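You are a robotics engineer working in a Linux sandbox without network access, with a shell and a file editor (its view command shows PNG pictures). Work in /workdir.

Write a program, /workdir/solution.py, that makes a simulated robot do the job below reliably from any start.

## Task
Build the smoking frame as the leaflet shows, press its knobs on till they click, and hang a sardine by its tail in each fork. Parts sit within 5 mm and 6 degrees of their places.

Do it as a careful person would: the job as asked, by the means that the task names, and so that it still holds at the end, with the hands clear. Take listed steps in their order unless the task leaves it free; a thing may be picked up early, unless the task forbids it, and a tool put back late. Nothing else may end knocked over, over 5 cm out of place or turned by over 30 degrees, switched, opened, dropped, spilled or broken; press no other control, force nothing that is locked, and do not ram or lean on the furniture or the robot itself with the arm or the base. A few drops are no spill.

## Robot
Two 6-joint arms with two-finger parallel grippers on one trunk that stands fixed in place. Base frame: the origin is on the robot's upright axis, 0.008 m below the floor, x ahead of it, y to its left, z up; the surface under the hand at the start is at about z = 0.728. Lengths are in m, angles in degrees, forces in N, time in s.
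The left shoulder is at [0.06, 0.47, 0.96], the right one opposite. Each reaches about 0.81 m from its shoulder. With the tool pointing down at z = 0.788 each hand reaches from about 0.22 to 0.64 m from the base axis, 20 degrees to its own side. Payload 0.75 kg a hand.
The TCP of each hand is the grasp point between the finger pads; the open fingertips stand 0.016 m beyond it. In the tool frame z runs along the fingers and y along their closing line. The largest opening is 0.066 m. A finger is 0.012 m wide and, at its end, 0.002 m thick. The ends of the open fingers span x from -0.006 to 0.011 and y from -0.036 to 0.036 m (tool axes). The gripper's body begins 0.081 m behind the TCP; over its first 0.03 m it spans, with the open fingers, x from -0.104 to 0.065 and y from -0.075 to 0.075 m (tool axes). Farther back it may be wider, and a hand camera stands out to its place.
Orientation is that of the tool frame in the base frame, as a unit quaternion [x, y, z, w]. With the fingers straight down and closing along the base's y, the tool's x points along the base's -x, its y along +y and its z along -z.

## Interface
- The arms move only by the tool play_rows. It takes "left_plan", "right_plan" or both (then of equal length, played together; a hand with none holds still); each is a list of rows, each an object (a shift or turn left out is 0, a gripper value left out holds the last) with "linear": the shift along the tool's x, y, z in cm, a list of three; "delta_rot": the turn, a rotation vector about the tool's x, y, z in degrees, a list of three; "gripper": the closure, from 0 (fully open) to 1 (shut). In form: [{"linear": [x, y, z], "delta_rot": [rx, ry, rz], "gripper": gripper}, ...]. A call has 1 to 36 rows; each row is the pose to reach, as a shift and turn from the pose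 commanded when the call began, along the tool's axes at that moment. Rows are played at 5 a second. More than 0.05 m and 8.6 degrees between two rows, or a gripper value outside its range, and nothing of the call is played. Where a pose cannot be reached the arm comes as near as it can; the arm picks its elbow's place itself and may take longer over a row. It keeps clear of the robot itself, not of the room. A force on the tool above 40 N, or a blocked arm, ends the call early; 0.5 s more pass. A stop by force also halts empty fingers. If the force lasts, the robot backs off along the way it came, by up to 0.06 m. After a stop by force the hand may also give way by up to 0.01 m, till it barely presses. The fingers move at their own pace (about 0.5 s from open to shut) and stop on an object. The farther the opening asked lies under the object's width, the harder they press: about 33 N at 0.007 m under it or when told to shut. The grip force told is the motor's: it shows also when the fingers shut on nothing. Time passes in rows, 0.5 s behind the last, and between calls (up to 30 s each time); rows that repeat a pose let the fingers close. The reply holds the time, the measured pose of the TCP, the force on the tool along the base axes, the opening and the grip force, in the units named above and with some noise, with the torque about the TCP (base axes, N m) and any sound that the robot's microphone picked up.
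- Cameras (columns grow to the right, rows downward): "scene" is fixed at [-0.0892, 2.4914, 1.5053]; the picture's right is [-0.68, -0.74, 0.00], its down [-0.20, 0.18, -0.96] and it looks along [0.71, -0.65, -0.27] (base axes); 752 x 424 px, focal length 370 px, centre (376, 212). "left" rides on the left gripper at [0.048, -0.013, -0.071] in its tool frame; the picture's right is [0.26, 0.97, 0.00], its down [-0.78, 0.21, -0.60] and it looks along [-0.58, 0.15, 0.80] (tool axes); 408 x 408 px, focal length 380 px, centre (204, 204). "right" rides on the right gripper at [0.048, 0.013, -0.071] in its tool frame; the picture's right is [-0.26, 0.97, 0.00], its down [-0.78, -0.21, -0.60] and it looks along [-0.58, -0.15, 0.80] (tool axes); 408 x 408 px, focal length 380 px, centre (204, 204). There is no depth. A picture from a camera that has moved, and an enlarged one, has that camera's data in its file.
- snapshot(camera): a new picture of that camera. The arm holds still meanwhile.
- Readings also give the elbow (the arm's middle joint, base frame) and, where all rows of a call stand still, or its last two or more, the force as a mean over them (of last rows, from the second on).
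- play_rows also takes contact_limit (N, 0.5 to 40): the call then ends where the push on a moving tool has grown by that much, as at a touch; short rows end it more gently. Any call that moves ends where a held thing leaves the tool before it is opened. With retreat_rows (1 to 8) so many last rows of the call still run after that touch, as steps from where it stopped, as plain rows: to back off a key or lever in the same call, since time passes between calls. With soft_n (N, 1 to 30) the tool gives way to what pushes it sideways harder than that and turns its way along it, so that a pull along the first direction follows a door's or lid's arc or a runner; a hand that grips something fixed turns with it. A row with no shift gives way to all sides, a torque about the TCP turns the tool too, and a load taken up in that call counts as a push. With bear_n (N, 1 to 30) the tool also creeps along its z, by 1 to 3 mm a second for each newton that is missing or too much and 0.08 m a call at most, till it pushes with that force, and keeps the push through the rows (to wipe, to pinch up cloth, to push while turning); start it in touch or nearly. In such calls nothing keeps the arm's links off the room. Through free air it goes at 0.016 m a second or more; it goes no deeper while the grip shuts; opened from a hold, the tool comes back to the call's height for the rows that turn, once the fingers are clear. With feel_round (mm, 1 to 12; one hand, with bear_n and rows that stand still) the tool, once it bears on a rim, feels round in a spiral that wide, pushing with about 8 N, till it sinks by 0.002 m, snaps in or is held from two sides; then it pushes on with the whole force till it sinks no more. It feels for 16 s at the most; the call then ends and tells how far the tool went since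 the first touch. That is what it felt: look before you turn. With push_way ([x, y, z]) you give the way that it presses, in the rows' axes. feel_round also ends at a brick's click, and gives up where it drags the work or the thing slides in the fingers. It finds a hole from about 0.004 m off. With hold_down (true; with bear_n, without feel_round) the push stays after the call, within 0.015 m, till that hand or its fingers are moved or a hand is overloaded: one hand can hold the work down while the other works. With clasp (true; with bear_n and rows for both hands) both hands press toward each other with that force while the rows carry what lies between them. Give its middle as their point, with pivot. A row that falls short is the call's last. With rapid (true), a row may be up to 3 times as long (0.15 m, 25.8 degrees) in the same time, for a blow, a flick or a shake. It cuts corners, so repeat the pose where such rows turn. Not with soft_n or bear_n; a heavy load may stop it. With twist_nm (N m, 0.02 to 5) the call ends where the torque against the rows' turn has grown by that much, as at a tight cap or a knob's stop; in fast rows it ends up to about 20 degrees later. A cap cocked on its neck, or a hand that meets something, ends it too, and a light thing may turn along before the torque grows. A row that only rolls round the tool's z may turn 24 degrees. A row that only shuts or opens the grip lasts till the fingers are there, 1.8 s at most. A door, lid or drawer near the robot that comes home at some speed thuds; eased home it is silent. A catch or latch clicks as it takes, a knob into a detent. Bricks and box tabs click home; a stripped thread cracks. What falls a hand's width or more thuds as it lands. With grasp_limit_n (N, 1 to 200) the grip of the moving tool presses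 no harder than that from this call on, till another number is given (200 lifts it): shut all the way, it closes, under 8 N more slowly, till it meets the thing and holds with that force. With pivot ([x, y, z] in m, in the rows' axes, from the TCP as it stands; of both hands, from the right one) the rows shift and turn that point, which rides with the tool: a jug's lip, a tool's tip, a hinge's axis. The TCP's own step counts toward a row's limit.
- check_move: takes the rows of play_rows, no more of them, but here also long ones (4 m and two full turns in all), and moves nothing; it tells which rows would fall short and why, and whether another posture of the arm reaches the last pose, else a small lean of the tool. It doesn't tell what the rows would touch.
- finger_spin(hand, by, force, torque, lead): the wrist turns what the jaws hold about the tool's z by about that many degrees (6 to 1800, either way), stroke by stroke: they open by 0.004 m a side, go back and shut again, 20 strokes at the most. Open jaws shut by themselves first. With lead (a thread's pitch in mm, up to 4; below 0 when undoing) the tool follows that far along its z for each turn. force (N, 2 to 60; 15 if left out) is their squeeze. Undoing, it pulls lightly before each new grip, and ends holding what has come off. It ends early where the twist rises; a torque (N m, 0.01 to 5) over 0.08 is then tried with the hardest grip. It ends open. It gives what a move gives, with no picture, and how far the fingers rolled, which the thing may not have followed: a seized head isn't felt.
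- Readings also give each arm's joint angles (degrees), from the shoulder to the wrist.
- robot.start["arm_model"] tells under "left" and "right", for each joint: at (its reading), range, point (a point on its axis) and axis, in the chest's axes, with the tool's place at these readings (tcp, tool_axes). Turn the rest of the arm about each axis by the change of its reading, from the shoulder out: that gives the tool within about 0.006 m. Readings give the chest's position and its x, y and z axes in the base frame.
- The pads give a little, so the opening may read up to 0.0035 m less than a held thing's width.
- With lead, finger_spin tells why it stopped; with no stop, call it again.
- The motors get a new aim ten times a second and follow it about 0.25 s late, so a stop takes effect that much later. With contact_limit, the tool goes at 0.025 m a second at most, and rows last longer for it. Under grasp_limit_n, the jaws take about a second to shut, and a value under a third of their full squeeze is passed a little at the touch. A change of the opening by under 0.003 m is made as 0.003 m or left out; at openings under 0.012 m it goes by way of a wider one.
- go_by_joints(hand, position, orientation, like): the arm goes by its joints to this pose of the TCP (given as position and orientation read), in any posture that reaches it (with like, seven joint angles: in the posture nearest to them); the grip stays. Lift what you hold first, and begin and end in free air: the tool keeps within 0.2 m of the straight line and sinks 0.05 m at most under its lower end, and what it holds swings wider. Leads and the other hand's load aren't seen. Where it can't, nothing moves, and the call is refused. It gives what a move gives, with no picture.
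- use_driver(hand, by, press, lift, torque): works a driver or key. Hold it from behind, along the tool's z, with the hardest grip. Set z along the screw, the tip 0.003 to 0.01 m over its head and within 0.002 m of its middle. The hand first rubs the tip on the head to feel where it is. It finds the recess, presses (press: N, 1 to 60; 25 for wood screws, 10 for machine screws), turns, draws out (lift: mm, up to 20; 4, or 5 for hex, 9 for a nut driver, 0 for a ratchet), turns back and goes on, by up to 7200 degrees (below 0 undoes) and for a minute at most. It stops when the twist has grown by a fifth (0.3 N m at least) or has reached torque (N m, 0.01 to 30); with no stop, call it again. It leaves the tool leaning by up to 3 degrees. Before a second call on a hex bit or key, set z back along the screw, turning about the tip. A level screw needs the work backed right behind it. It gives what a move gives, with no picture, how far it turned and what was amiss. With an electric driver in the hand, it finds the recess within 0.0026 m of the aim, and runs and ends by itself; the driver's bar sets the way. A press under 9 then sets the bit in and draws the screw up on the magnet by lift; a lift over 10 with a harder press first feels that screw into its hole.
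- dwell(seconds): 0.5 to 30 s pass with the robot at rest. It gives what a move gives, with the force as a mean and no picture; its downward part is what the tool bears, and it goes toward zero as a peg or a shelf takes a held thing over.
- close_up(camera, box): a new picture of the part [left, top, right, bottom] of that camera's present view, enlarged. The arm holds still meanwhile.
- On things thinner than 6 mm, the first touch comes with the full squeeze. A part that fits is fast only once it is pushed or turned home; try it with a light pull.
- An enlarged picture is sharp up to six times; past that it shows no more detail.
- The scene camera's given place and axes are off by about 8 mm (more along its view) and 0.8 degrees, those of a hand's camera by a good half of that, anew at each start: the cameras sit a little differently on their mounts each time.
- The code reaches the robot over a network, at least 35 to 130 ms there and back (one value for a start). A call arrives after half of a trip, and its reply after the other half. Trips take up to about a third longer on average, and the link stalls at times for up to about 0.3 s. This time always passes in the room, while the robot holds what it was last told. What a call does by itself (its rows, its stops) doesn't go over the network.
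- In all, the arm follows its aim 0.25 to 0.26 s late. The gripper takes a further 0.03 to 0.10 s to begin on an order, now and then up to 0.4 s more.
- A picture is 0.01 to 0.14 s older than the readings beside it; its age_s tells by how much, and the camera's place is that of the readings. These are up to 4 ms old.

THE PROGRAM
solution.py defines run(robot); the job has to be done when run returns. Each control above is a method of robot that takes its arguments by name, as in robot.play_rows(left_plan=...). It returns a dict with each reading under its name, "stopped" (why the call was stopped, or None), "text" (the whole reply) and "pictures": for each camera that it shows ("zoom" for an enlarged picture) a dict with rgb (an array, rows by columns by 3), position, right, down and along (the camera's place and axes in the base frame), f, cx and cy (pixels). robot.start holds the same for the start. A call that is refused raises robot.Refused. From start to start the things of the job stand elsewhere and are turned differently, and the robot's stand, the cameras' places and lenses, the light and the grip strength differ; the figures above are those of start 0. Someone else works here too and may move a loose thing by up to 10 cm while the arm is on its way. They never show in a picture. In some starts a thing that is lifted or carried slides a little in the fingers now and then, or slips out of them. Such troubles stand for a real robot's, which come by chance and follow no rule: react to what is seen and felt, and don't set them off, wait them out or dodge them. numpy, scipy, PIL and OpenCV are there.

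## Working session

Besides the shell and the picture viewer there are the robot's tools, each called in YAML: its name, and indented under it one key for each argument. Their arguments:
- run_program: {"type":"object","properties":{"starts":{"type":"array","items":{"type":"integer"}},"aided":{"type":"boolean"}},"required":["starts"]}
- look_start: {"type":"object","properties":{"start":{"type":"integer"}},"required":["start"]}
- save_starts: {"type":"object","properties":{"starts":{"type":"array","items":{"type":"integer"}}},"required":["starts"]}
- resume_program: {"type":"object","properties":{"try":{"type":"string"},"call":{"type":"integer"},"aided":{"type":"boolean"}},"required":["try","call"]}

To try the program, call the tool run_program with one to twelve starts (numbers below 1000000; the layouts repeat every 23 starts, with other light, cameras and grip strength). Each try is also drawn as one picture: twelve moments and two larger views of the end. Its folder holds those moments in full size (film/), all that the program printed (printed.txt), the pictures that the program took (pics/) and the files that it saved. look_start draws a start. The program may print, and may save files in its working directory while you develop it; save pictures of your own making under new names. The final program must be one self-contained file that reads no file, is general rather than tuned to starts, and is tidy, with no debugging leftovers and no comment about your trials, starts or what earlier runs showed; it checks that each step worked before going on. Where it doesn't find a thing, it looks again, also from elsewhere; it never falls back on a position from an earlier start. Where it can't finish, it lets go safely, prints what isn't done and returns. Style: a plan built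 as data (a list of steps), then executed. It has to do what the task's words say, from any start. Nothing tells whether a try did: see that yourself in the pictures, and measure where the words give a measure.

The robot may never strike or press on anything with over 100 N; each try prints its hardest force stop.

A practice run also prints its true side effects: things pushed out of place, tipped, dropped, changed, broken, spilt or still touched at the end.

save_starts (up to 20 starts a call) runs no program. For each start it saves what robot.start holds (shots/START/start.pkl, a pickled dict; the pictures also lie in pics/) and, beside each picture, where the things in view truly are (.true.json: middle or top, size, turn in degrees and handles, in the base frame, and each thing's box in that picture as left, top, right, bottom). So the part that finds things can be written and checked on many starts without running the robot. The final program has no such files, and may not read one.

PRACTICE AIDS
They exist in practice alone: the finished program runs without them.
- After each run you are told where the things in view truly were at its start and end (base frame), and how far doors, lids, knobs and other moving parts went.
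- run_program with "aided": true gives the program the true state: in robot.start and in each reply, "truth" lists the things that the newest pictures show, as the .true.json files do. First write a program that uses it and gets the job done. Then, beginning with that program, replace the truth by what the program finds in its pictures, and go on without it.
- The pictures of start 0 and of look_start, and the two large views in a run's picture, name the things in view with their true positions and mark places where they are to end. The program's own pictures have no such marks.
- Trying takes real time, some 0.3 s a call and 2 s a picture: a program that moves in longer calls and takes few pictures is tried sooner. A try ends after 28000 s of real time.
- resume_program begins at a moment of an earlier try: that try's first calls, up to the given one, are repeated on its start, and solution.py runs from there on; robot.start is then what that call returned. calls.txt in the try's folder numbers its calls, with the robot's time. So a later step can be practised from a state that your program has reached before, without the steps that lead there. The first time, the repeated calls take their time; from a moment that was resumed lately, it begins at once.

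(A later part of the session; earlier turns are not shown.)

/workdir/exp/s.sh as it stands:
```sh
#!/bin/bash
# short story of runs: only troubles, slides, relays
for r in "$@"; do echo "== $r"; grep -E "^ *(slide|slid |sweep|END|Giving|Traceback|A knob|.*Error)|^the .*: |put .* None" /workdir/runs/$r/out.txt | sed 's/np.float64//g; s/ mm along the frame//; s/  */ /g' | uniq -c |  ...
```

run_program:
  starts: [22,45,68,87,15,59]
  aided: true

```text
start 22: the program ran to its end; ended at 2181 s after 915 calls; force stops 0; side effects: none; picture: runs/035_start22/film.png
truly, at the start (base frame, m): frame base middle [0.675, -0.181, 0.736], turned -19.0 degrees; frame post middle [0.334, 0.34, 0.736], turned -11.0 degrees; drip trough middle [0.461, 0.08, 0.73], turned -175.0 degrees; frame post middle [0.267, -0.428, 0.736], turned 172.0 degrees; drip trough middle [0.405, -0.17, 0.73], turned -102.0 degrees; fork bar middle [0.308, -0.038, 0.738], turned -96.0 degrees; brined sardine middle [0.569, 0.261, 0.737], turned 85.0 degrees; brined sardine middle [0.635, 0.257, 0.737], turned 88.0 degrees; brined sardine middle [0.403, -0.417, 0.737], turned -96.0 degrees; brined sardine middle [0.468, -0.427, 0.737], turned -101.0 degrees; brined sardine middle [0.638, -0.43, 0.727], turned 87.0 degrees; lock knob middle [0.401, 0.268, 0.733], turned -68.0 degrees; lock knob middle [0.343, -0.306, 0.733], turned -92.0 degrees; bar rest middle [0.328, -0.04, 0.725], turned -96.0 degrees; post cradle middle [0.268, -0.415, 0.727], turned -98.0 degrees; brining board middle [0.468, -0.426, 0.723], turned -99.0 degrees
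truly, at the end (base frame, m): frame base middle [0.46, -0.049, 0.736], turned -72.0 degrees; frame post middle [0.431, 0.142, 0.843], turned 120.0 degrees; drip trough middle [0.422, 0.029, 0.738], turned -71.0 degrees; frame post middle [0.55, -0.219, 0.843], turned 39.0 degrees; drip trough middle [0.477, -0.135, 0.738], turned -72.0 degrees; fork bar middle [0.469, -0.046, 0.942], turned -72.0 degrees; brined sardine middle [0.509, 0.311, 0.737], turned -87.0 degrees; brined sardine middle [0.569, 0.261, 0.737], turned 85.0 degrees; brined sardine middle [0.635, 0.257, 0.737], turned 88.0 degrees; brined sardine middle [0.403, -0.417, 0.737], turned -96.0 degrees; brined sardine middle [0.468, -0.427, 0.737], turned -101.0 degrees; brined sardine middle [0.638, -0.43, 0.727], turned 87.0 degrees; lock knob middle [0.43, 0.142, 0.961], turned -3.0 degrees

start 45: the program ran to its end; ended at 2223 s after 1041 calls; force stops 0; side effects: none; picture: runs/035_start45/film.png
truly, at the start (base frame, m): frame base middle [0.587, -0.523, 0.732], turned -19.0 degrees; frame post middle [0.245, -0.002, 0.731], turned -11.0 degrees; drip trough middle [0.373, -0.262, 0.725], turned -175.0 degrees; frame post middle [0.179, -0.77, 0.731], turned 172.0 degrees; drip trough middle [0.317, -0.512, 0.725], turned -102.0 degrees; fork bar middle [0.219, -0.38, 0.733], turned -96.0 degrees; brined sardine middle [0.421, -0.032, 0.732], turned -87.0 degrees; brined sardine middle [0.481, -0.081, 0.732], turned 85.0 degrees; brined sardine middle [0.547, -0.085, 0.732], turned 88.0 degrees; brined sardine middle [0.314, -0.76, 0.732], turned -96.0 degrees; brined sardine middle [0.379, -0.769, 0.732], turned -101.0 degrees; brined sardine middle [0.549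, -0.772, 0.722], turned 87.0 degrees; lock knob middle [0.312, -0.074, 0.729], turned -68.0 degrees; lock knob middle [0.255, -0.648, 0.729], turned -92.0 degrees; post cradle middle [0.242, -0.014, 0.722], turned -101.0 degrees; brining board middle [0.481, -0.083, 0.718], turned -93.0 degrees
truly, at the end (base frame, m): frame base middle [0.547, -0.495, 0.732], turned -64.0 degrees; frame post middle [0.657, -0.653, 0.839], turned 145.0 degrees; drip trough middle [0.5, -0.422, 0.733], turned 116.0 degrees; frame post middle [0.491, -0.31, 0.839], turned 24.0 degrees; drip trough middle [0.577, -0.577, 0.733], turned -64.0 degrees; fork bar middle [0.553, -0.492, 0.937], turned -64.0 degrees; brined sardine middle [0.498, -0.357, 0.868], turned 31.0 degrees; brined sardine middle [0.523, -0.409, 0.868], turned 23.0 degrees; brined sardine middle [0.574, -0.514, 0.868], turned 39.0 degrees; brined sardine middle [0.549, -0.462, 0.868], turned 20.0 degrees; brined sardine middle [0.599, -0.566, 0.868], turned 12.0 degrees; brined sardine middle [0.618, -0.621, 0.868], turned 177.0 degrees; lock knob middle [0.49, -0.311, 0.955], turned -106.0 degrees; lock knob middle [0.655, -0.653, 0.955], turned 7.0 degrees

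start 68: the program ran to its end; ended at 2353 s after 1053 calls; force stops 0; side effects: none; picture: runs/035_start68/film.png
truly, at the start (base frame, m): frame base middle [0.631, -0.126, 0.742], turned -19.0 degrees; frame post middle [0.289, 0.396, 0.742], turned -11.0 degrees; drip trough middle [0.417, 0.135, 0.736], turned -175.0 degrees; frame post middle [0.223, -0.373, 0.742], turned 172.0 degrees; drip trough middle [0.361, -0.115, 0.736], turned -102.0 degrees; fork bar middle [0.263, 0.017, 0.743], turned -96.0 degrees; brined sardine middle [0.465, 0.366, 0.743], turned -87.0 degrees; brined sardine middle [0.525, 0.316, 0.743], turned 85.0 degrees; brined sardine middle [0.591, 0.312, 0.743], turned 88.0 degrees; brined sardine middle [0.359, -0.362, 0.743], turned -96.0 degrees; brined sardine middle [0.424, -0.372, 0.743], turned -101.0 degrees; brined sardine middle [0.593, -0.375, 0.733], turned 87.0 degrees; lock knob middle [0.357, 0.324, 0.739], turned -68.0 degrees; lock knob middle [0.299, -0.251, 0.739], turned -92.0 degrees; brining board middle [0.424, -0.37, 0.729], turned -99.0 degrees; post cradle middle [0.224, -0.36, 0.733], turned -98.0 degrees
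truly, at the end (base frame, m): frame base middle [0.461, -0.053, 0.742], turned -70.0 degrees; frame post middle [0.426, 0.136, 0.849], turned 121.0 degrees; drip trough middle [0.422, 0.024, 0.744], turned -70.0 degrees; frame post middle [0.554, -0.222, 0.849], turned 40.0 degrees; drip trough middle [0.48, -0.137, 0.744], turned -70.0 degrees; fork bar middle [0.467, -0.051, 0.947], turned -70.0 degrees; brined sardine middle [0.467, -0.021, 0.878], turned 20.0 degrees; brined sardine middle [0.423, 0.087, 0.878], turned -21.0 degrees; brined sardine middle [0.447, 0.034, 0.878], turned 27.0 degrees; brined sardine middle [0.486, -0.075, 0.878], turned 13.0 degrees; brined sardine middle [0.505, -0.13, 0.878], turned 17.0 degrees; brined sardine middle [0.525, -0.184, 0.878], turned 4.0 degrees; lock knob middle [0.425, 0.136, 0.966], turned -18.0 degrees

start 87: the program ran to its end; ended at 2504 s after 1044 calls; force stops 0; side effects: none; picture: runs/035_start87/film.png
truly, at the start (base frame, m): frame base middle [0.605, -0.063, 0.73], turned -179.0 degrees; frame post middle [0.227, 0.369, 0.73], turned -11.0 degrees; drip trough middle [0.368, 0.125, 0.724], turned -97.0 degrees; frame post middle [0.255, -0.376, 0.73], turned -175.0 degrees; drip trough middle [0.34, -0.121, 0.724], turned -92.0 degrees; fork bar middle [0.229, -0.017, 0.731], turned -85.0 degrees; brined sardine middle [0.327, 0.403, 0.731], turned -91.0 degrees; brined sardine middle [0.395, 0.415, 0.731], turned 94.0 degrees; brined sardine middle [0.506, 0.4, 0.724], turned 101.0 degrees; brined sardine middle [0.436, -0.437, 0.731], turned -78.0 degrees; brined sardine middle [0.471, -0.34, 0.731], turned -78.0 degrees; brined sardine middle [0.606, -0.378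, 0.723], turned 129.0 degrees; bar rest middle [0.249, -0.015, 0.719], turned -85.0 degrees; brining board middle [0.47, -0.339, 0.717], turned -76.0 degrees; post cradle middle [0.253, -0.363, 0.721], turned -85.0 degrees; brining board middle [0.401, 0.345, 0.717], turned -85.0 degrees
truly, at the end (base frame, m): frame base middle [0.493, -0.097, 0.73], turned -149.0 degrees; drip trough middle [0.562, -0.045, 0.732], turned -149.0 degrees; frame post middle [0.672, -0.026, 0.837], turned 63.0 degrees; drip trough middle [0.415, -0.131, 0.732], turned -150.0 degrees; fork bar middle [0.497, -0.102, 0.935], turned -150.0 degrees; brined sardine middle [0.524, -0.092, 0.867], turned 89.0 degrees; brined sardine middle [0.577, -0.067, 0.866], turned -102.0 degrees; brined sardine middle [0.627, -0.038, 0.866], turned -135.0 degrees; brined sardine middle [0.477, -0.126, 0.866], turned -55.0 degrees; lock knob middle [0.344, -0.218, 0.954], turned 119.0 degrees

start 15: the program ran to its end; ended at 2070 s after 897 calls; force stops 0; side effects: none; picture: runs/035_start15/film.png
truly, at the start (base frame, m): frame base middle [0.532, -0.014, 0.737], turned -83.0 degrees; frame post middle [0.285, 0.334, 0.736], turned 6.0 degrees; drip trough middle [0.412, 0.073, 0.731], turned -87.0 degrees; frame post middle [0.324, -0.399, 0.736], turned -171.0 degrees; drip trough middle [0.412, -0.129, 0.731], turned -95.0 degrees; fork bar middle [0.312, -0.02, 0.738], turned -87.0 degrees; brined sardine middle [0.404, 0.338, 0.738], turned 94.0 degrees; brined sardine middle [0.492, 0.339, 0.738], turned 88.0 degrees; brined sardine middle [0.603, 0.351, 0.73], turned 91.0 degrees; brined sardine middle [0.467, -0.359, 0.738], turned -84.0 degrees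; brined sardine middle [0.533, -0.356, 0.738], turned -89.0 degrees; brined sardine middle [0.748, -0.313, 0.728], turned 116.0 degrees; lock knob middle [0.349, 0.241, 0.734], turned -95.0 degrees; lock knob middle [0.381, -0.273, 0.734], turned -119.0 degrees; brining board middle [0.533, -0.354, 0.724], turned -87.0 degrees; post cradle middle [0.321, -0.386, 0.728], turned -81.0 degrees
truly, at the end (base frame, m): frame base middle [0.488, -0.009, 0.737], turned -96.0 degrees; frame post middle [0.538, 0.177, 0.844], turned 135.0 degrees; drip trough middle [0.486, 0.077, 0.739], turned -96.0 degrees; frame post middle [0.499, -0.201, 0.844], turned 9.0 degrees; drip trough middle [0.47, -0.095, 0.739], turned -96.0 degrees; fork bar middle [0.495, -0.009, 0.942], turned -96.0 degrees; brined sardine middle [0.52, 0.134, 0.873], turned -9.0 degrees; brined sardine middle [0.514, 0.076, 0.873], turned 2.0 degrees; brined sardine middle [0.506, 0.019, 0.873], turned -157.0 degrees; brined sardine middle [0.49, -0.155, 0.873], turned -3.0 degrees; brined sardine middle [0.502, -0.039, 0.873], turned 0.0 degrees; brined sardine middle [0.493, -0.097, 0.873], turned 146.0 degrees

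start 59: the program ran to its end; ended at 1426 s after 610 calls; force stops 0; side effects: sf knob1 on the floor; picture: runs/035_start59/film.png
truly, at the start (base frame, m): frame base middle [0.576, -0.314, 0.748], turned -97.0 degrees; frame post middle [0.371, 0.08, 0.747], turned -9.0 degrees; drip trough middle [0.447, -0.144, 0.741], turned -92.0 degrees; frame post middle [0.398, -0.712, 0.747], turned -177.0 degrees; drip trough middle [0.459, -0.386, 0.741], turned -92.0 degrees; fork bar middle [0.336, -0.278, 0.749], turned -96.0 degrees; brined sardine middle [0.51, 0.053, 0.748], turned 87.0 degrees; brined sardine middle [0.575, 0.046, 0.748], turned 82.0 degrees; brined sardine middle [0.691, 0.083, 0.741], turned -102.0 degrees; brined sardine middle [0.507, -0.644, 0.748], turned -93.0 degrees; brined sardine middle [0.573, -0.651, 0.748], turned -98.0 degrees; brined sardine middle [0.709, -0.658, 0.742], turned -151.0 degrees; lock knob middle [0.425, -0.555, 0.745], turned 103.0 degrees; bar rest middle [0.356, -0.28, 0.736], turned -96.0 degrees
truly, at the end (base frame, m): frame base middle [0.576, -0.314, 0.748], turned -97.0 degrees; frame post middle [0.583, -0.507, 0.855], turned -125.0 degrees; drip trough middle [0.579, -0.228, 0.749], turned -97.0 degrees; frame post middle [0.633, -0.13, 0.855], turned 13.0 degrees; drip trough middle [0.556, -0.399, 0.749], turned -98.0 degrees; fork bar middle [0.586, -0.316, 0.953], turned -97.0 degrees; brined sardine middle [0.51, 0.053, 0.748], turned 87.0 degrees; brined sardine middle [0.575, 0.046, 0.748], turned 82.0 degrees; brined sardine middle [0.691, 0.083, 0.741], turned -102.0 degrees; brined sardine middle [0.507, -0.644, 0.748], turned -93.0 degrees; brined sardine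 middle [0.573, -0.651, 0.748], turned -98.0 degrees; brined sardine middle [0.709, -0.658, 0.742], turned -151.0 degrees; lock knob middle [0.434, 0.012, 0.745], turned -136.0 degrees
```

```bash
cd /workdir && rm -rf my/src_035; cp -r src my/src_035; exp/s.sh 035_start{22,45,68,87,15,59}
```

```text
== 035_start22
 sweep 19 114
 slide right base 64.1 [-159. -41. 24.] [30. 0.] [ 43. 50. 81. -41. 42. -89.] call 139
 slid [ 0.556 -0.1128 0.7167] -31.223280219494285
 sweep 6 181
 slide left base 53.6 [-190. 32. 35.] [-20. 0.] [ 55. 49. 73. -14. 39. 33.] call 181
 slid [ 0.5748 -0.0414 0.717 ] -51.25215351368636
 sweep 6 219
 slide left base 51.7 [-84. -41. 27.] [-30. 0.] [47. 57. 62. 1. 30. -4.] call 219
 slid [ 0.5521 -0.039 0.7166] -48.16852387943408
 sweep 6 247
 slide left base 50.2 [-84. -41. 27.] [-30. 0.] [50. 56. 65. -5. 28. 7.] call 247
 slid [ 0.5446 -0.0254 0.7166] -49.564604310484796
 sweep 6 277
 slide right base 34.6 [188. 28. 34.] [-50. 0.] [ 31. 66. 53. 126. -20. -114.] call 277
 slid [ 0.488 -0.0214 0.7159] -62.678422908647526
 sweep 6 320
 slide right base 20.2 [190. 32. 35.] [-20. 0.] [29. 58. 58. -5. 44. 14.] call 320
 slid [ 0.4666 -0.0441 0.7165] -73.10443734777517
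 sweep 6 354
the knob at -190: the knob is not to be seen where it was expected
 sweep 4 653
 sweep 9 679
 sweep 21 724
the knob at -190: the knob is nowhere to be seen
 sweep 3 739
 sweep 8 761
 sweep 21 813
the knob at -190: the knob is nowhere to be seen
 sweep 3 828
 sweep 9 856
 sweep 21 906
the knob at -190: the knob is nowhere to be seen
Giving up: the knob at -190 keeps failing
END 915 cpu 298
== 035_start45
 sweep 19 136
 slide right base 62.1 [116. -41. 27.] [-30. 0.] [-10. 58. 63. -9. 29. 15.] call 136
 slid [ 0.5607 -0.5968 0.7123] -37.299033744080724
 sweep 5 171
 slide right base 49.4 [-111. -41. 24.] [30. 0.] [-18. 49. 83. 10. 76. 15.] call 171
 slid [ 0.5588 -0.4792 0.712 ] -62.70033360649298
 sweep 5 211
 slide right base 41.3 [188. 31. 35.] [-35. 0.] [-11. 61. 58. -31. 34. 52.] call 211
 slid [ 0.5535 -0.4884 0.7119] -65.14337514508881
 sweep 5 236
the trough at -86: it sits askew
the fork bar at +0: it has shifted in the hand
END 1041 cpu 294
== 035_start68
 sweep 19 117
 slide right base 58.2 [-129. -41. 24.] [30. 0.] [ 48. 52. 74. -38. 48. -89.] call 152
 slid [ 0.5161 -0.0542 0.7224] -31.850270704680682
 sweep 6 195
 slide left base 46.2 [-188. 32. 35.] [0. 0.] [52. 47. 74. -1. 58. 20.] call 195
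 slid [ 0.53 -0.0112 0.7221] -46.32671430582966
 sweep 6 232
 slide left base 44.6 [-188. 32. 35.] [0. 0.] [42. 45. 78. -1. 56. -2.] call 232
 slid [0.5298 0.0361 0.7216] -43.694850717549585
 sweep 6 267
 slide right base 28.9 [186. 25. 30.] [50. 0.] [ 35. 69. 48. -47. 21. -121.] call 267
 slid [ 0.4694 -0.0445 0.7219] -73.16611164216035
 sweep 6 315
 put -29 left None call 924
END 1053 cpu 306
== 035_start87
 sweep 19 121
 slide right base 60.9 [188. 30. 35.] [0. 0.] [47. 48. 75. -0. 56. 6.] call 148
 slid [ 0.5076 -0.1381 0.7096] -162.6013808931001
 sweep 6 192
 slide right base 58.9 [-76. 20. 27.] [-30. 0.] [ 35. 56. 68. -22. 29. 38.] call 192
 slid [ 0.5035 -0.0726 0.7102] -154.130204341483
 sweep 6 226
 slide right base 53.9 [ 88. -41. 25.] [-48. 0.] [ 57. 43. 109. 55. -27. -31.] call 226
 slid [ 0.4861 -0.0955 0.7105] -149.65316378165403
 sweep 6 261
 put -86.0 left None call 399
the knob at +190: the knob is not to be seen where it was expected
 sweep 3 503
 put -190.0 left None call 543
 put 29 right None call 832
 slide left sardine 1.9 [-29. 2. 9.] [ 0.7912 16.8371] [ 11. 46. 86. 4. 56. -71.] call 886
 slid [0.4482 0.4041 0.725 ] 100.98476768764144
 sweep 5 916
END 1044 cpu 333
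== 035_start15
 sweep 19 126
 slide right post 18.2 [-7. 0. 57.] [-60. 0.] [ 23. 44. 103. -26. -29. 16.] call 281
 slid [ 0.4908 -0.0102 0.7166] -98.31648956920286
 sweep 6 322
 slide left sardine 3.6 [-72. 5. 14.] [-12.6031 18.8626] [ 15. 59. 55. 16. 63. -81.] call 665
 slid [0.5633 0.3498 0.7286] 90.93150067091115
 sweep 5 694
 slide PUSH right sardine 5.8 [-19. -8. 31.] [11. 69. 42. 2. 27. -3.] call 740
 sweep 5 760
 sweep 5 770
 slide right sardine 4.1 [-60. 3. 9.] [-32.0171 0.0435] [ -2. 62. 56. 33. 51. -78.] call 774
 slid [ 0.6416 -0.3655 0.7256] 99.24116532133093
 sweep 5 803
 put 87 right None call 810
END 897 cpu 315
== 035_start59
 sweep 19 115
the knob at -190: stopped in row 11 (right hand): the held thing left the tool; the commanded pose is now the measured one
 sweep 3 356
 sweep 7 375
 sweep 21 426
the knob at -190: the knob is nowhere to be seen
 sweep 3 440
 sweep 7 454
 sweep 21 513
the knob at -190: the knob is nowhere to be seen
 sweep 3 527
 sweep 7 548
 sweep 21 601
the knob at -190: the knob is nowhere to be seen
Giving up: the knob at -190 keeps failing
END 610 cpu 214
```

```bash
cd /workdir && cat src/g_eyes.py; cat exp/o.sh exp/tr.py
```

```text
class Eyes(Lookout):
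    """Close looks at things that are known roughly."""

    def screens(self, arm, without=()):
        """The shapes, with their poses, that may hide something from this arm's camera."""
        other = self.room.other(arm)
        fingers = [(FINGERS[side], other.tool @ pose((0, side * other.width / 2, 0))) for side in FINGERS]
        things = [(t.kind.shape, t.pose) for t in self.room.things if t not in without and t.kind.shape.solids]
        return [(HAND, other.tool)] + fingers + things

    def stands(self, arm, subjects, spots, rises, used):
        """Two postures, other than the used ones, from which the camera sees the spots from ways well apart."""
        middles = np.array([spot.mean(0) for spot in spots])
        probes, owners = [], []
        for thing, spot in itertools.product(subjects, spots):
            points = apply(thing.pose, thing.kind.shape.outline(apply(inv(thing.pose), arm.kin.shoulder))[0])
            points = points[norm(points - spot.mean(0)) < 0.6 * norm(spot - spot.mean(0)).max()]
            if len(points):
                probes.append(self.rng.choice(points, 20))
                owners += [thing] * 20
        probes, target, other = np.vstack(probes), middles.mean(0), self.room.other(arm)
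        screens = [(shape, inv(T), np.array([T is not thing.pose for thing in owners])) for shape, T in self.screens(arm)]
        links = self.room.balls(other, other.q, other.width)[len(Room.GRIPPER):]

        def merit(camera):
            eye = camera[:3, 3]
            hidden = ~arm.lens.shows(apply(inv(camera), probes))
            hidden |= (cdist(np.linspace(eye, target, 20), links[:, :3]) < links[:, 3] + 0.01).any()
            for shape, T, foreign in screens:
                hidden |= shape.hides(apply(T, eye), apply(T, probes), MM) & foreign
            hidden = hidden.reshape(-1, 20).mean(1)
            framed = arm.lens.shows(apply(inv(camera), np.vstack(spots))).mean()
            rise = np.arcsin(unit(eye - middles)[:, 2]) / DEG
            astray = np.abs(rise - np.clip(rise, *rises)).max() / 15
            return 2 * framed - 3 * (hidden.mean() + hidden.max()) - 2 * norm(eye - middles).max() - astray

        far = max(0.55, norm(target - arm.kin.shoulder) - 0.3)
        postures = [arm.q] * int(arm.steady(arm.q)) + self.viewpoints(arm, target, (0.2, far), rises[1], rises[0], 120)
        if not postures:
            raise Trouble(f"the {arm.side} arm has nowhere to look from")
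        cameras, postures = np.array([arm.kin.forward(q) @ arm.mount() for q in postures]), np.array(postures)
        merits = np.array([merit(camera) for camera in cameras])
        for picture in used:
            merits -= 0.5 * np.exp(-(norm(cameras[:, :3, 3] - picture.camera[:3, 3]) / 0.08) ** 2)
        ways = unit(cameras[:, :3, 3] - middles[:, None])
        apart = np.sqrt(np.clip(1 - (ways @ ways.transpose(0, 2, 1)) ** 2, 0, 0.75)).min(0)
        first = merits - 0.25 * np.abs(postures - arm.q).max(1)
        pairs = first[:, None] + merits + 4 * apart - 0.25 * cdist(postures, postures, "chebyshev")
        return list(postures[list(np.unravel_index(pairs.argmax(), pairs.shape))])

    def photograph(self, arm, subjects, spots, rises, used=()):
        """A close picture of each spot from each of two new stands."""
        for attempt in range(3):
            pictures = []
            try:
                for q in self.stands(arm, subjects, spots, rises, used):
                    if np.abs(q - arm.q).max() > DEG:
                        self.travel(arm, q)
                    pictures += [arm.close_up(spot) for spot in spots]
                return pictures
            except Trouble:
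                if attempt == 2:
                    raise

    def measure(self, pictures, thing, frame, sigma, least=0.45, keep=False):
        """Fit a thing to pictures, within about sigma in a frame, and update its pose unless that is to be kept."""
        screens = self.screens(pictures[0].arm, thing.members)
        fit = Fit(thing.kind.shape, pictures, thing.pose, frame, sigma, screens)
        if fit.score < 0.6:
            wide = Fit(thing.kind.shape, pictures, thing.pose, frame, np.minimum(5 * vec(*sigma), 20), screens)
            fit = wide if wide.score > max(fit.score + 0.1, 0.45) else fit
        if fit.score < least:
            raise Lost(thing)
        if not keep:
            thing.pose = fit.pose
        return fit


class Finder(Eyes):
    """Finds things whose places are not known."""

    # How many there are of each kind, and how high above the table they are kept (mm).
    STOCK = {BOARD: (2, 0), BAR: (1, 14), TROUGH: (2, 0), CRADLE: (2, 0), SARDINE: (6, 5), POST: (2, 10), KNOB: (2, 0)}
    BLACK = CRADLE, KNOB
    MAT = vec(600, 350)   # half its size
    daylight = None       # how bright the mat shows

    def mark_out(self, pictures):
        """Find the mat and the leaflet's stand on it; whatever lies well beyond the mat is kept clear of."""
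        room, chart = self.room, Chart((0.15, -1.1), (1.1, 1.1), 0.005)
        plain = chart.plain(pictures, room.table)
        green = ndimage.binary_opening(plain < -0.5, iterations=3)
        (x, y, yaw), = chart.patches(green.astype(np.float32), self.MAT * MM, 1)
        green &= chart.distances(bundle([block(flat_pose(x, y, 0, yaw), (*-self.MAT, -1), (*self.MAT, 1))]), 0) < 0.04
        centre, size, angle = cv2.minAreaRect(chart.xy[green].astype(np.float32))
        mat, half = flat_pose(*centre, room.table, angle * DEG), vec(*size) / 2 / MM
        room.mat = bundle([block(mat, (*-half, -999), (*half, 999))])
        (_, right), (far, left) = chart.xy[green].min(0) / MM - 100, chart.xy[green].max(0) / MM + 100
        room.unknown = room.unseen(left, 2000) + room.unseen(-2000, right) + room.unseen(right, left, far)
        plain[chart.distances(room.mat, room.table) > 0] = -1
        plain[chart.distances(bundle(room.all(BASE)[0].blocks()), room.table) < 0.01] = -1
        (x, y, yaw), = chart.patches(np.sign(plain - 0.8), vec(0.21, 0.095), 1)
        room.things.append(Thing(LEAFLET, flat_pose(x, y, room.table, yaw)))
        self.daylight = np.median(np.concatenate([p.rgb.max(2)[greenness(p.smooth) > 0.99] for p in pictures]))

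    def lightness(self, rgb):
        """0 on black things and 1 on all others."""
        return np.clip((rgb.max(-1) / self.daylight - 0.45) / 0.2, 0, 1)

    def is_black(self, thing, pictures):
        points = thing.balls()[:, :3]
        return sum((0.5 - self.lightness(p.sample(p.project(points)))) @ sharpness(p, p.camera, points) for p in pictures) > 0

    def cradled(self, where):
        """Whether a post in this pose lies along a cradle."""
        return any(all(cradle.covers(apply(where, z * MM * EZ)) for z in (80, 150)) for cradle in self.room.all(CRADLE))

    def guesses(self, kind, where):
        """Poses near this one in which a thing may lie, each with its sigma and what it lacks in likelihood; the likely ones first."""
        middle, table = Thing(kind, where).middle, self.room.table
        poses = [turned(where, EZ * turn, middle) for turn in ((0, math.pi) if kind in (POST, SARDINE) else (0,))]
        aboard = any(board.covers(middle) for board in self.room.all(BOARD))
        ground = table + BOARD_HEIGHT * MM * aboard
        for T in poses:
            if kind is SARDINE and aboard:
                yield flat_pose(*T[:2, 3], ground + 9 * MM, yaw_of(T)), (4, 4, 0.5, 1, 0.5, 3), 0
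            elif kind is POST and self.cradled(T):
                yield shifted(T, (table + 17.5 * MM - middle[2]) * EZ), (0.5, 4, 4, 2, 0.3, 0), -0.15
            else:
                yield T, (4, 4, 4) + kind.sway, -0.08 * (kind is CRADLE)
        for T in poses if kind is SARDINE else ():
            yield flat_pose(*T[:2, 3], ground + 17.5 * MM, yaw_of(T)) @ spin(EX, 90), (4, 1, 4, 5, 3, 1), 0.1

    def examine(self, kind, where, pictures, without):
        """The score of a thing near this pose in the pictures, and the thing."""
        views = sorted(pictures, key=lambda p: -sharpness(p, p.camera, apply(where, kind.balls[:, :3])).mean())[:5]
        screens = [(t.kind.shape, t.pose) for t in self.room.things if t.kind.shape.solids and t not in without]
        score, thing = -1, None
        for guess, sigma, handicap in self.guesses(kind, where):
            if handicap > 0 and not 0.25 < score < 0.72:
                break
            fit = Fit(kind.shape, views, guess, pose(Thing(kind, guess).middle, guess[:3, :3]), sigma, screens)
            if fit.score - handicap > score:
                score, thing = fit.score - handicap, Thing(kind, fit.pose)
        return score * (kind is POST or self.is_black(thing, views) == (kind in self.BLACK)), thing

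    def inspect(self, thing, without=()):
        """Measure a thing in close pictures; returns its score."""
        arm = min(self.arms, key=lambda arm: norm(arm.kin.shoulder - thing.middle) + bool(arm.held))
        self.park(self.room.other(arm))
        score, seen = self.examine(thing.kind, thing.pose, self.photograph(arm, [thing], [thing.extent()], (45, 90)), [thing, *without])
        print('     inspected', round(score, 2), seen.middle, ((seen.pose - thing.pose)[:3, 3] / MM).round(1), np.arcsin(seen.pose[2, :2]) / DEG)  # DEBUG
        if score > 0.42:
            thing.pose = seen.pose
        return score

    def search(self, kind, rests, chart, pictures, count, least, without=(), anywhere=False):
        """Up to so many things of a kind, not known yet, that rest so above the table and have the least score."""
        room = self.room
        rivals = [t for t in room.things if t not in without and (t.kind not in (BOARD, REST) or t.kind is kind)]
        allowed = chart.distances(room.mat, room.table) < -0.012
        if not anywhere:
            allowed &= chart.distances(bundle(b for t in rivals for b in t.blocks()), room.table + 0.007) > 0.012
        ground = self.lightness if kind in self.BLACK else greenness
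        guesses = [where for rest in rests for where in chart.matches(pictures, ground, kind, shifted(rest, room.table * EZ), allowed, count + 2)]
        if kind is POST:
            guesses += [cradle.pose @ offset(x, 0, 10) @ POST.rests[0] for cradle in room.all(CRADLE) for x in both_ways(12.5)]
        found, spare_looks = [], 2
        for score, thing in sorted((self.examine(kind, where, pictures, without) for where in guesses), key=lambda pair: -pair[0]):
            inside = np.mean(distances(bundle(b for t in rivals + found for b in t.blocks()), thing.balls()[:, :3]) < 0)
            if score > 0.35: print('   ', kind.name, round(score, 2), round(inside, 2), thing.middle)  # DEBUG
            if score > 0.25 and inside < 0.2 and len(found) < count and spare_looks:
                if score < 0.55:
                    with contextlib.suppress(Trouble):
                        score = self.inspect(thing, without)
                if score > least:
                    found.append(thing)
                else:
                    spare_looks -= 1
        return found

    def take_stock(self, chart, pictures, least):
        """Add the things that the pictures show; True if none is missing."""
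        room = self.room
        for kind, (count, height) in self.STOCK.items():
            if len(room.all(kind)) < count:
                room.things += self.search(kind, [offset(z=height) @ kind.rests[0]], chart, pictures, count - len(room.all(kind)), least)
        for bar in room.all(BAR)[len(room.all(REST)):]:
            room.things.append(Thing(REST, flat_pose(*bar.pose[:2, 3], room.table, yaw_of(bar.pose))))
        return all(len(room.all(kind)) == count for kind, (count, _) in self.STOCK.items())

    def complete(self, pictures=()):
        """Find all that is still unknown on the table, with new looks for what is missing."""
        room, pictures = self.room, list(pictures)
        middle = room.all(BASE)[0].pose[1, 3]
        low, high = (0.16, middle - 0.68), (0.88, middle + 0.68)
        for least in (0.5, 0.46, 0.42):
            pictures += self.sweep(Chart(low, high, 0.03).points(room.table).reshape(-1, 3), 18)
            if room.mat is None:
                self.mark_out(pictures)
            if self.take_stock(Chart(low, high, 0.003), pictures, least):
                break

    def survey(self):
        """Calibrate the arms and find everything; returns the frame's base."""
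        base = Thing(BASE, self.calibrate())
        self.room.things.append(base)
        self.complete(self.album[2:])
        self.album.clear()
        return base

    def relocate(self, thing):
        """Look for a thing round where it was last, farther and farther out."""
        room, kind = self.room, thing.kind
        rests = [offset(z=height) @ rest for height in sorted({0, self.STOCK.get(kind, (1, 0))[1]}) for rest in kind.rests]
        reach = np.ptp(thing.extent(0), axis=0).max() / 2
        for radius, views, least in ((0.11, 5, 0.52), (0.25, 9, 0.48), (1.2, 20, 0.44)):
            low = np.maximum(thing.middle[:2] - radius - reach, (0.15, -0.9))
            high = np.minimum(thing.middle[:2] + radius + reach, (1.0, 1.0))
            points = Chart(low, high, 0.03).points(room.table).reshape(-1, 3)
            pictures = self.sweep(points[(distances(room.mat, points) < 0) & (cdist(points[:, :2], thing.balls()[:, :2]).min(1) < radius)], views)
            found = self.search(kind, rests, Chart(low, high, 0.003), pictures, 1, least, thing.members, anywhere=radius < 1)
            if found:
                thing.pose = found[0].pose
                return
        raise Missing(f"the {kind.name} is nowhere to be seen")
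#!/bin/bash
# brief view of a run's output: o.sh run [from-pattern]
D=/workdir/runs/$1; [ -d $D ] || D=$(ls -d $D*); for d in $D; do echo "== $(basename $d)"; sed -n "/${2:-.}/,\$p" $d/out.txt | grep -vE "^    (settle|[a-z ]+ [01]\.[0-9]+ [01]\.)" | grep -vE "${3:-^$}" | sed 's/np.float64//; s/ mm along the frame//g; s/array//; s/  */ /g' | cut -c1-170; done
"""where the truth of things changed"""
import sys; sys.path.insert(0,'/workdir')
from dev import *
log,_=load(sys.argv[1]);name=sys.argv[2];a,b=(int(sys.argv[3]),int(sys.argv[4])) if len(sys.argv)>3 else (0,1e9);seen=[]
for e in log:
    for t in ((e['reply'] or {}).get('truth') or []):
        k=(tuple(t['centre']),t['yaw'],t['tilt'])
        if name in t['name'] and k not in seen:
            seen.append(k)
            if a<=e['n']<=b: print(e['n'],e['name'][:5],t['name'],*k)
```

```bash
cd /workdir && grep -n -A14 "knob at -190 mm along the frame try 0.5" runs/035_start22/out.txt | cut -c1-200 | head -50; python exp/tr.py 035_start22 knob | tail -30; echo; grep -n -A12 "knob at -190 mm along the frame try 0.5" runs/035_start59/out.txt | cut -c1-200 | head -30; python exp/tr.py 035_start59 knob | tail
```

```text
257:the knob at -190 mm along the frame try 0.5 call 586
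258-    fit 593 knob [-0.7 -1.1  0.7  0.   0.   0. ] 0.7
259-    settle 0 0.98
260-    settle 0 0.23
261-    shut 26.4
262-  put -190.0 left (np.float64(0.1), array([42., 17., 82., -3., 65., 12.])) call 597
263-    fit 602 anchor [-0.3  0.9  0.7 -0.5  0.1 -0.2] 0.64
264-    fit 602 post [-0.   0.  -0.6  0.  -0.  -0. ] 0.72
265-    fit 602 knob [ 0.9  0.7 -1.2  0.8  0.4 -0.2] 0.6
266-  hover off 2.2 0.7
267-    settle 2 0.95
268-   lag -1.1 [1.1 0.6 1.1] [-0.7 -0.4  0.8]
269-   lag -1.5 [-0.  -0.7  1.5] [ 1.7 -0.9  1.7]
270-    LOST base 614
271-    fit 621 anchor [-0.8  1.3 -0.3 -0.3  0.   0. ] 0.56
0 start lock knob (0.401, 0.268, 0.733) -68.0 0
0 start lock knob (0.343, -0.306, 0.733) -92.0 0
597 play_ lock knob (0.403, 0.284, 0.817) -68.0 0
598 play_ lock knob (0.428, 0.142, 0.99) -3.0 1
603 play_ lock knob (0.431, 0.142, 0.979) -3.0 0
604 play_ lock knob (0.431, 0.14, 0.979) -3.0 0
605 play_ lock knob (0.43, 0.142, 0.978) -3.0 0
606 play_ lock knob (0.429, 0.141, 0.972) -3.0 0
607 play_ lock knob (0.43, 0.142, 0.965) -3.0 0
629 play_ lock knob (0.43, 0.142, 0.961) -3.0 0

127:the knob at -190 mm along the frame try 0.5 call 331
128-    fit 340 knob [-0.4 -0.1 -0.6 -0.  -0.  -0. ] 0.72
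129-    settle 0 0.33
130-    settle 0 0.76
131-    shut 26.2
132-  put -190.0 right (np.float64(0.3), array([ 33.,  35.,  65., -15.,  31.,  19.])) call 344
133-the knob at -190 mm along the frame: stopped in row 11 (right hand): the held thing left the tool; the commanded pose is now the measured one
134-the knob at -190 mm along the frame try 1.5 call 345
135-  sweep 3 356
136-    knob 0.37 1.0 [ 0.3995 -0.6316  0.7412]
137-    knob 0.37 1.0 [ 0.407  -0.6289  0.7393]
138-     inspected 0.28 [ 0.3944 -0.6321  0.7289] [  3.2  10.8 -11.4] [-83.1863  -0.3199]
139-  sweep 7 375
0 start lock knob (0.425, -0.555, 0.745) 103.0 0
3 snaps lock knob (0.434, 0.012, 0.745) -136.0 0
344 play_ lock knob (0.381, -0.553, 0.81) 103.0 0
345 play_ lock knob (0.025, -0.549, 0.032) 93.0 74
346 play_ lock knob (0.029, -0.549, 0.023) 93.0 85
```

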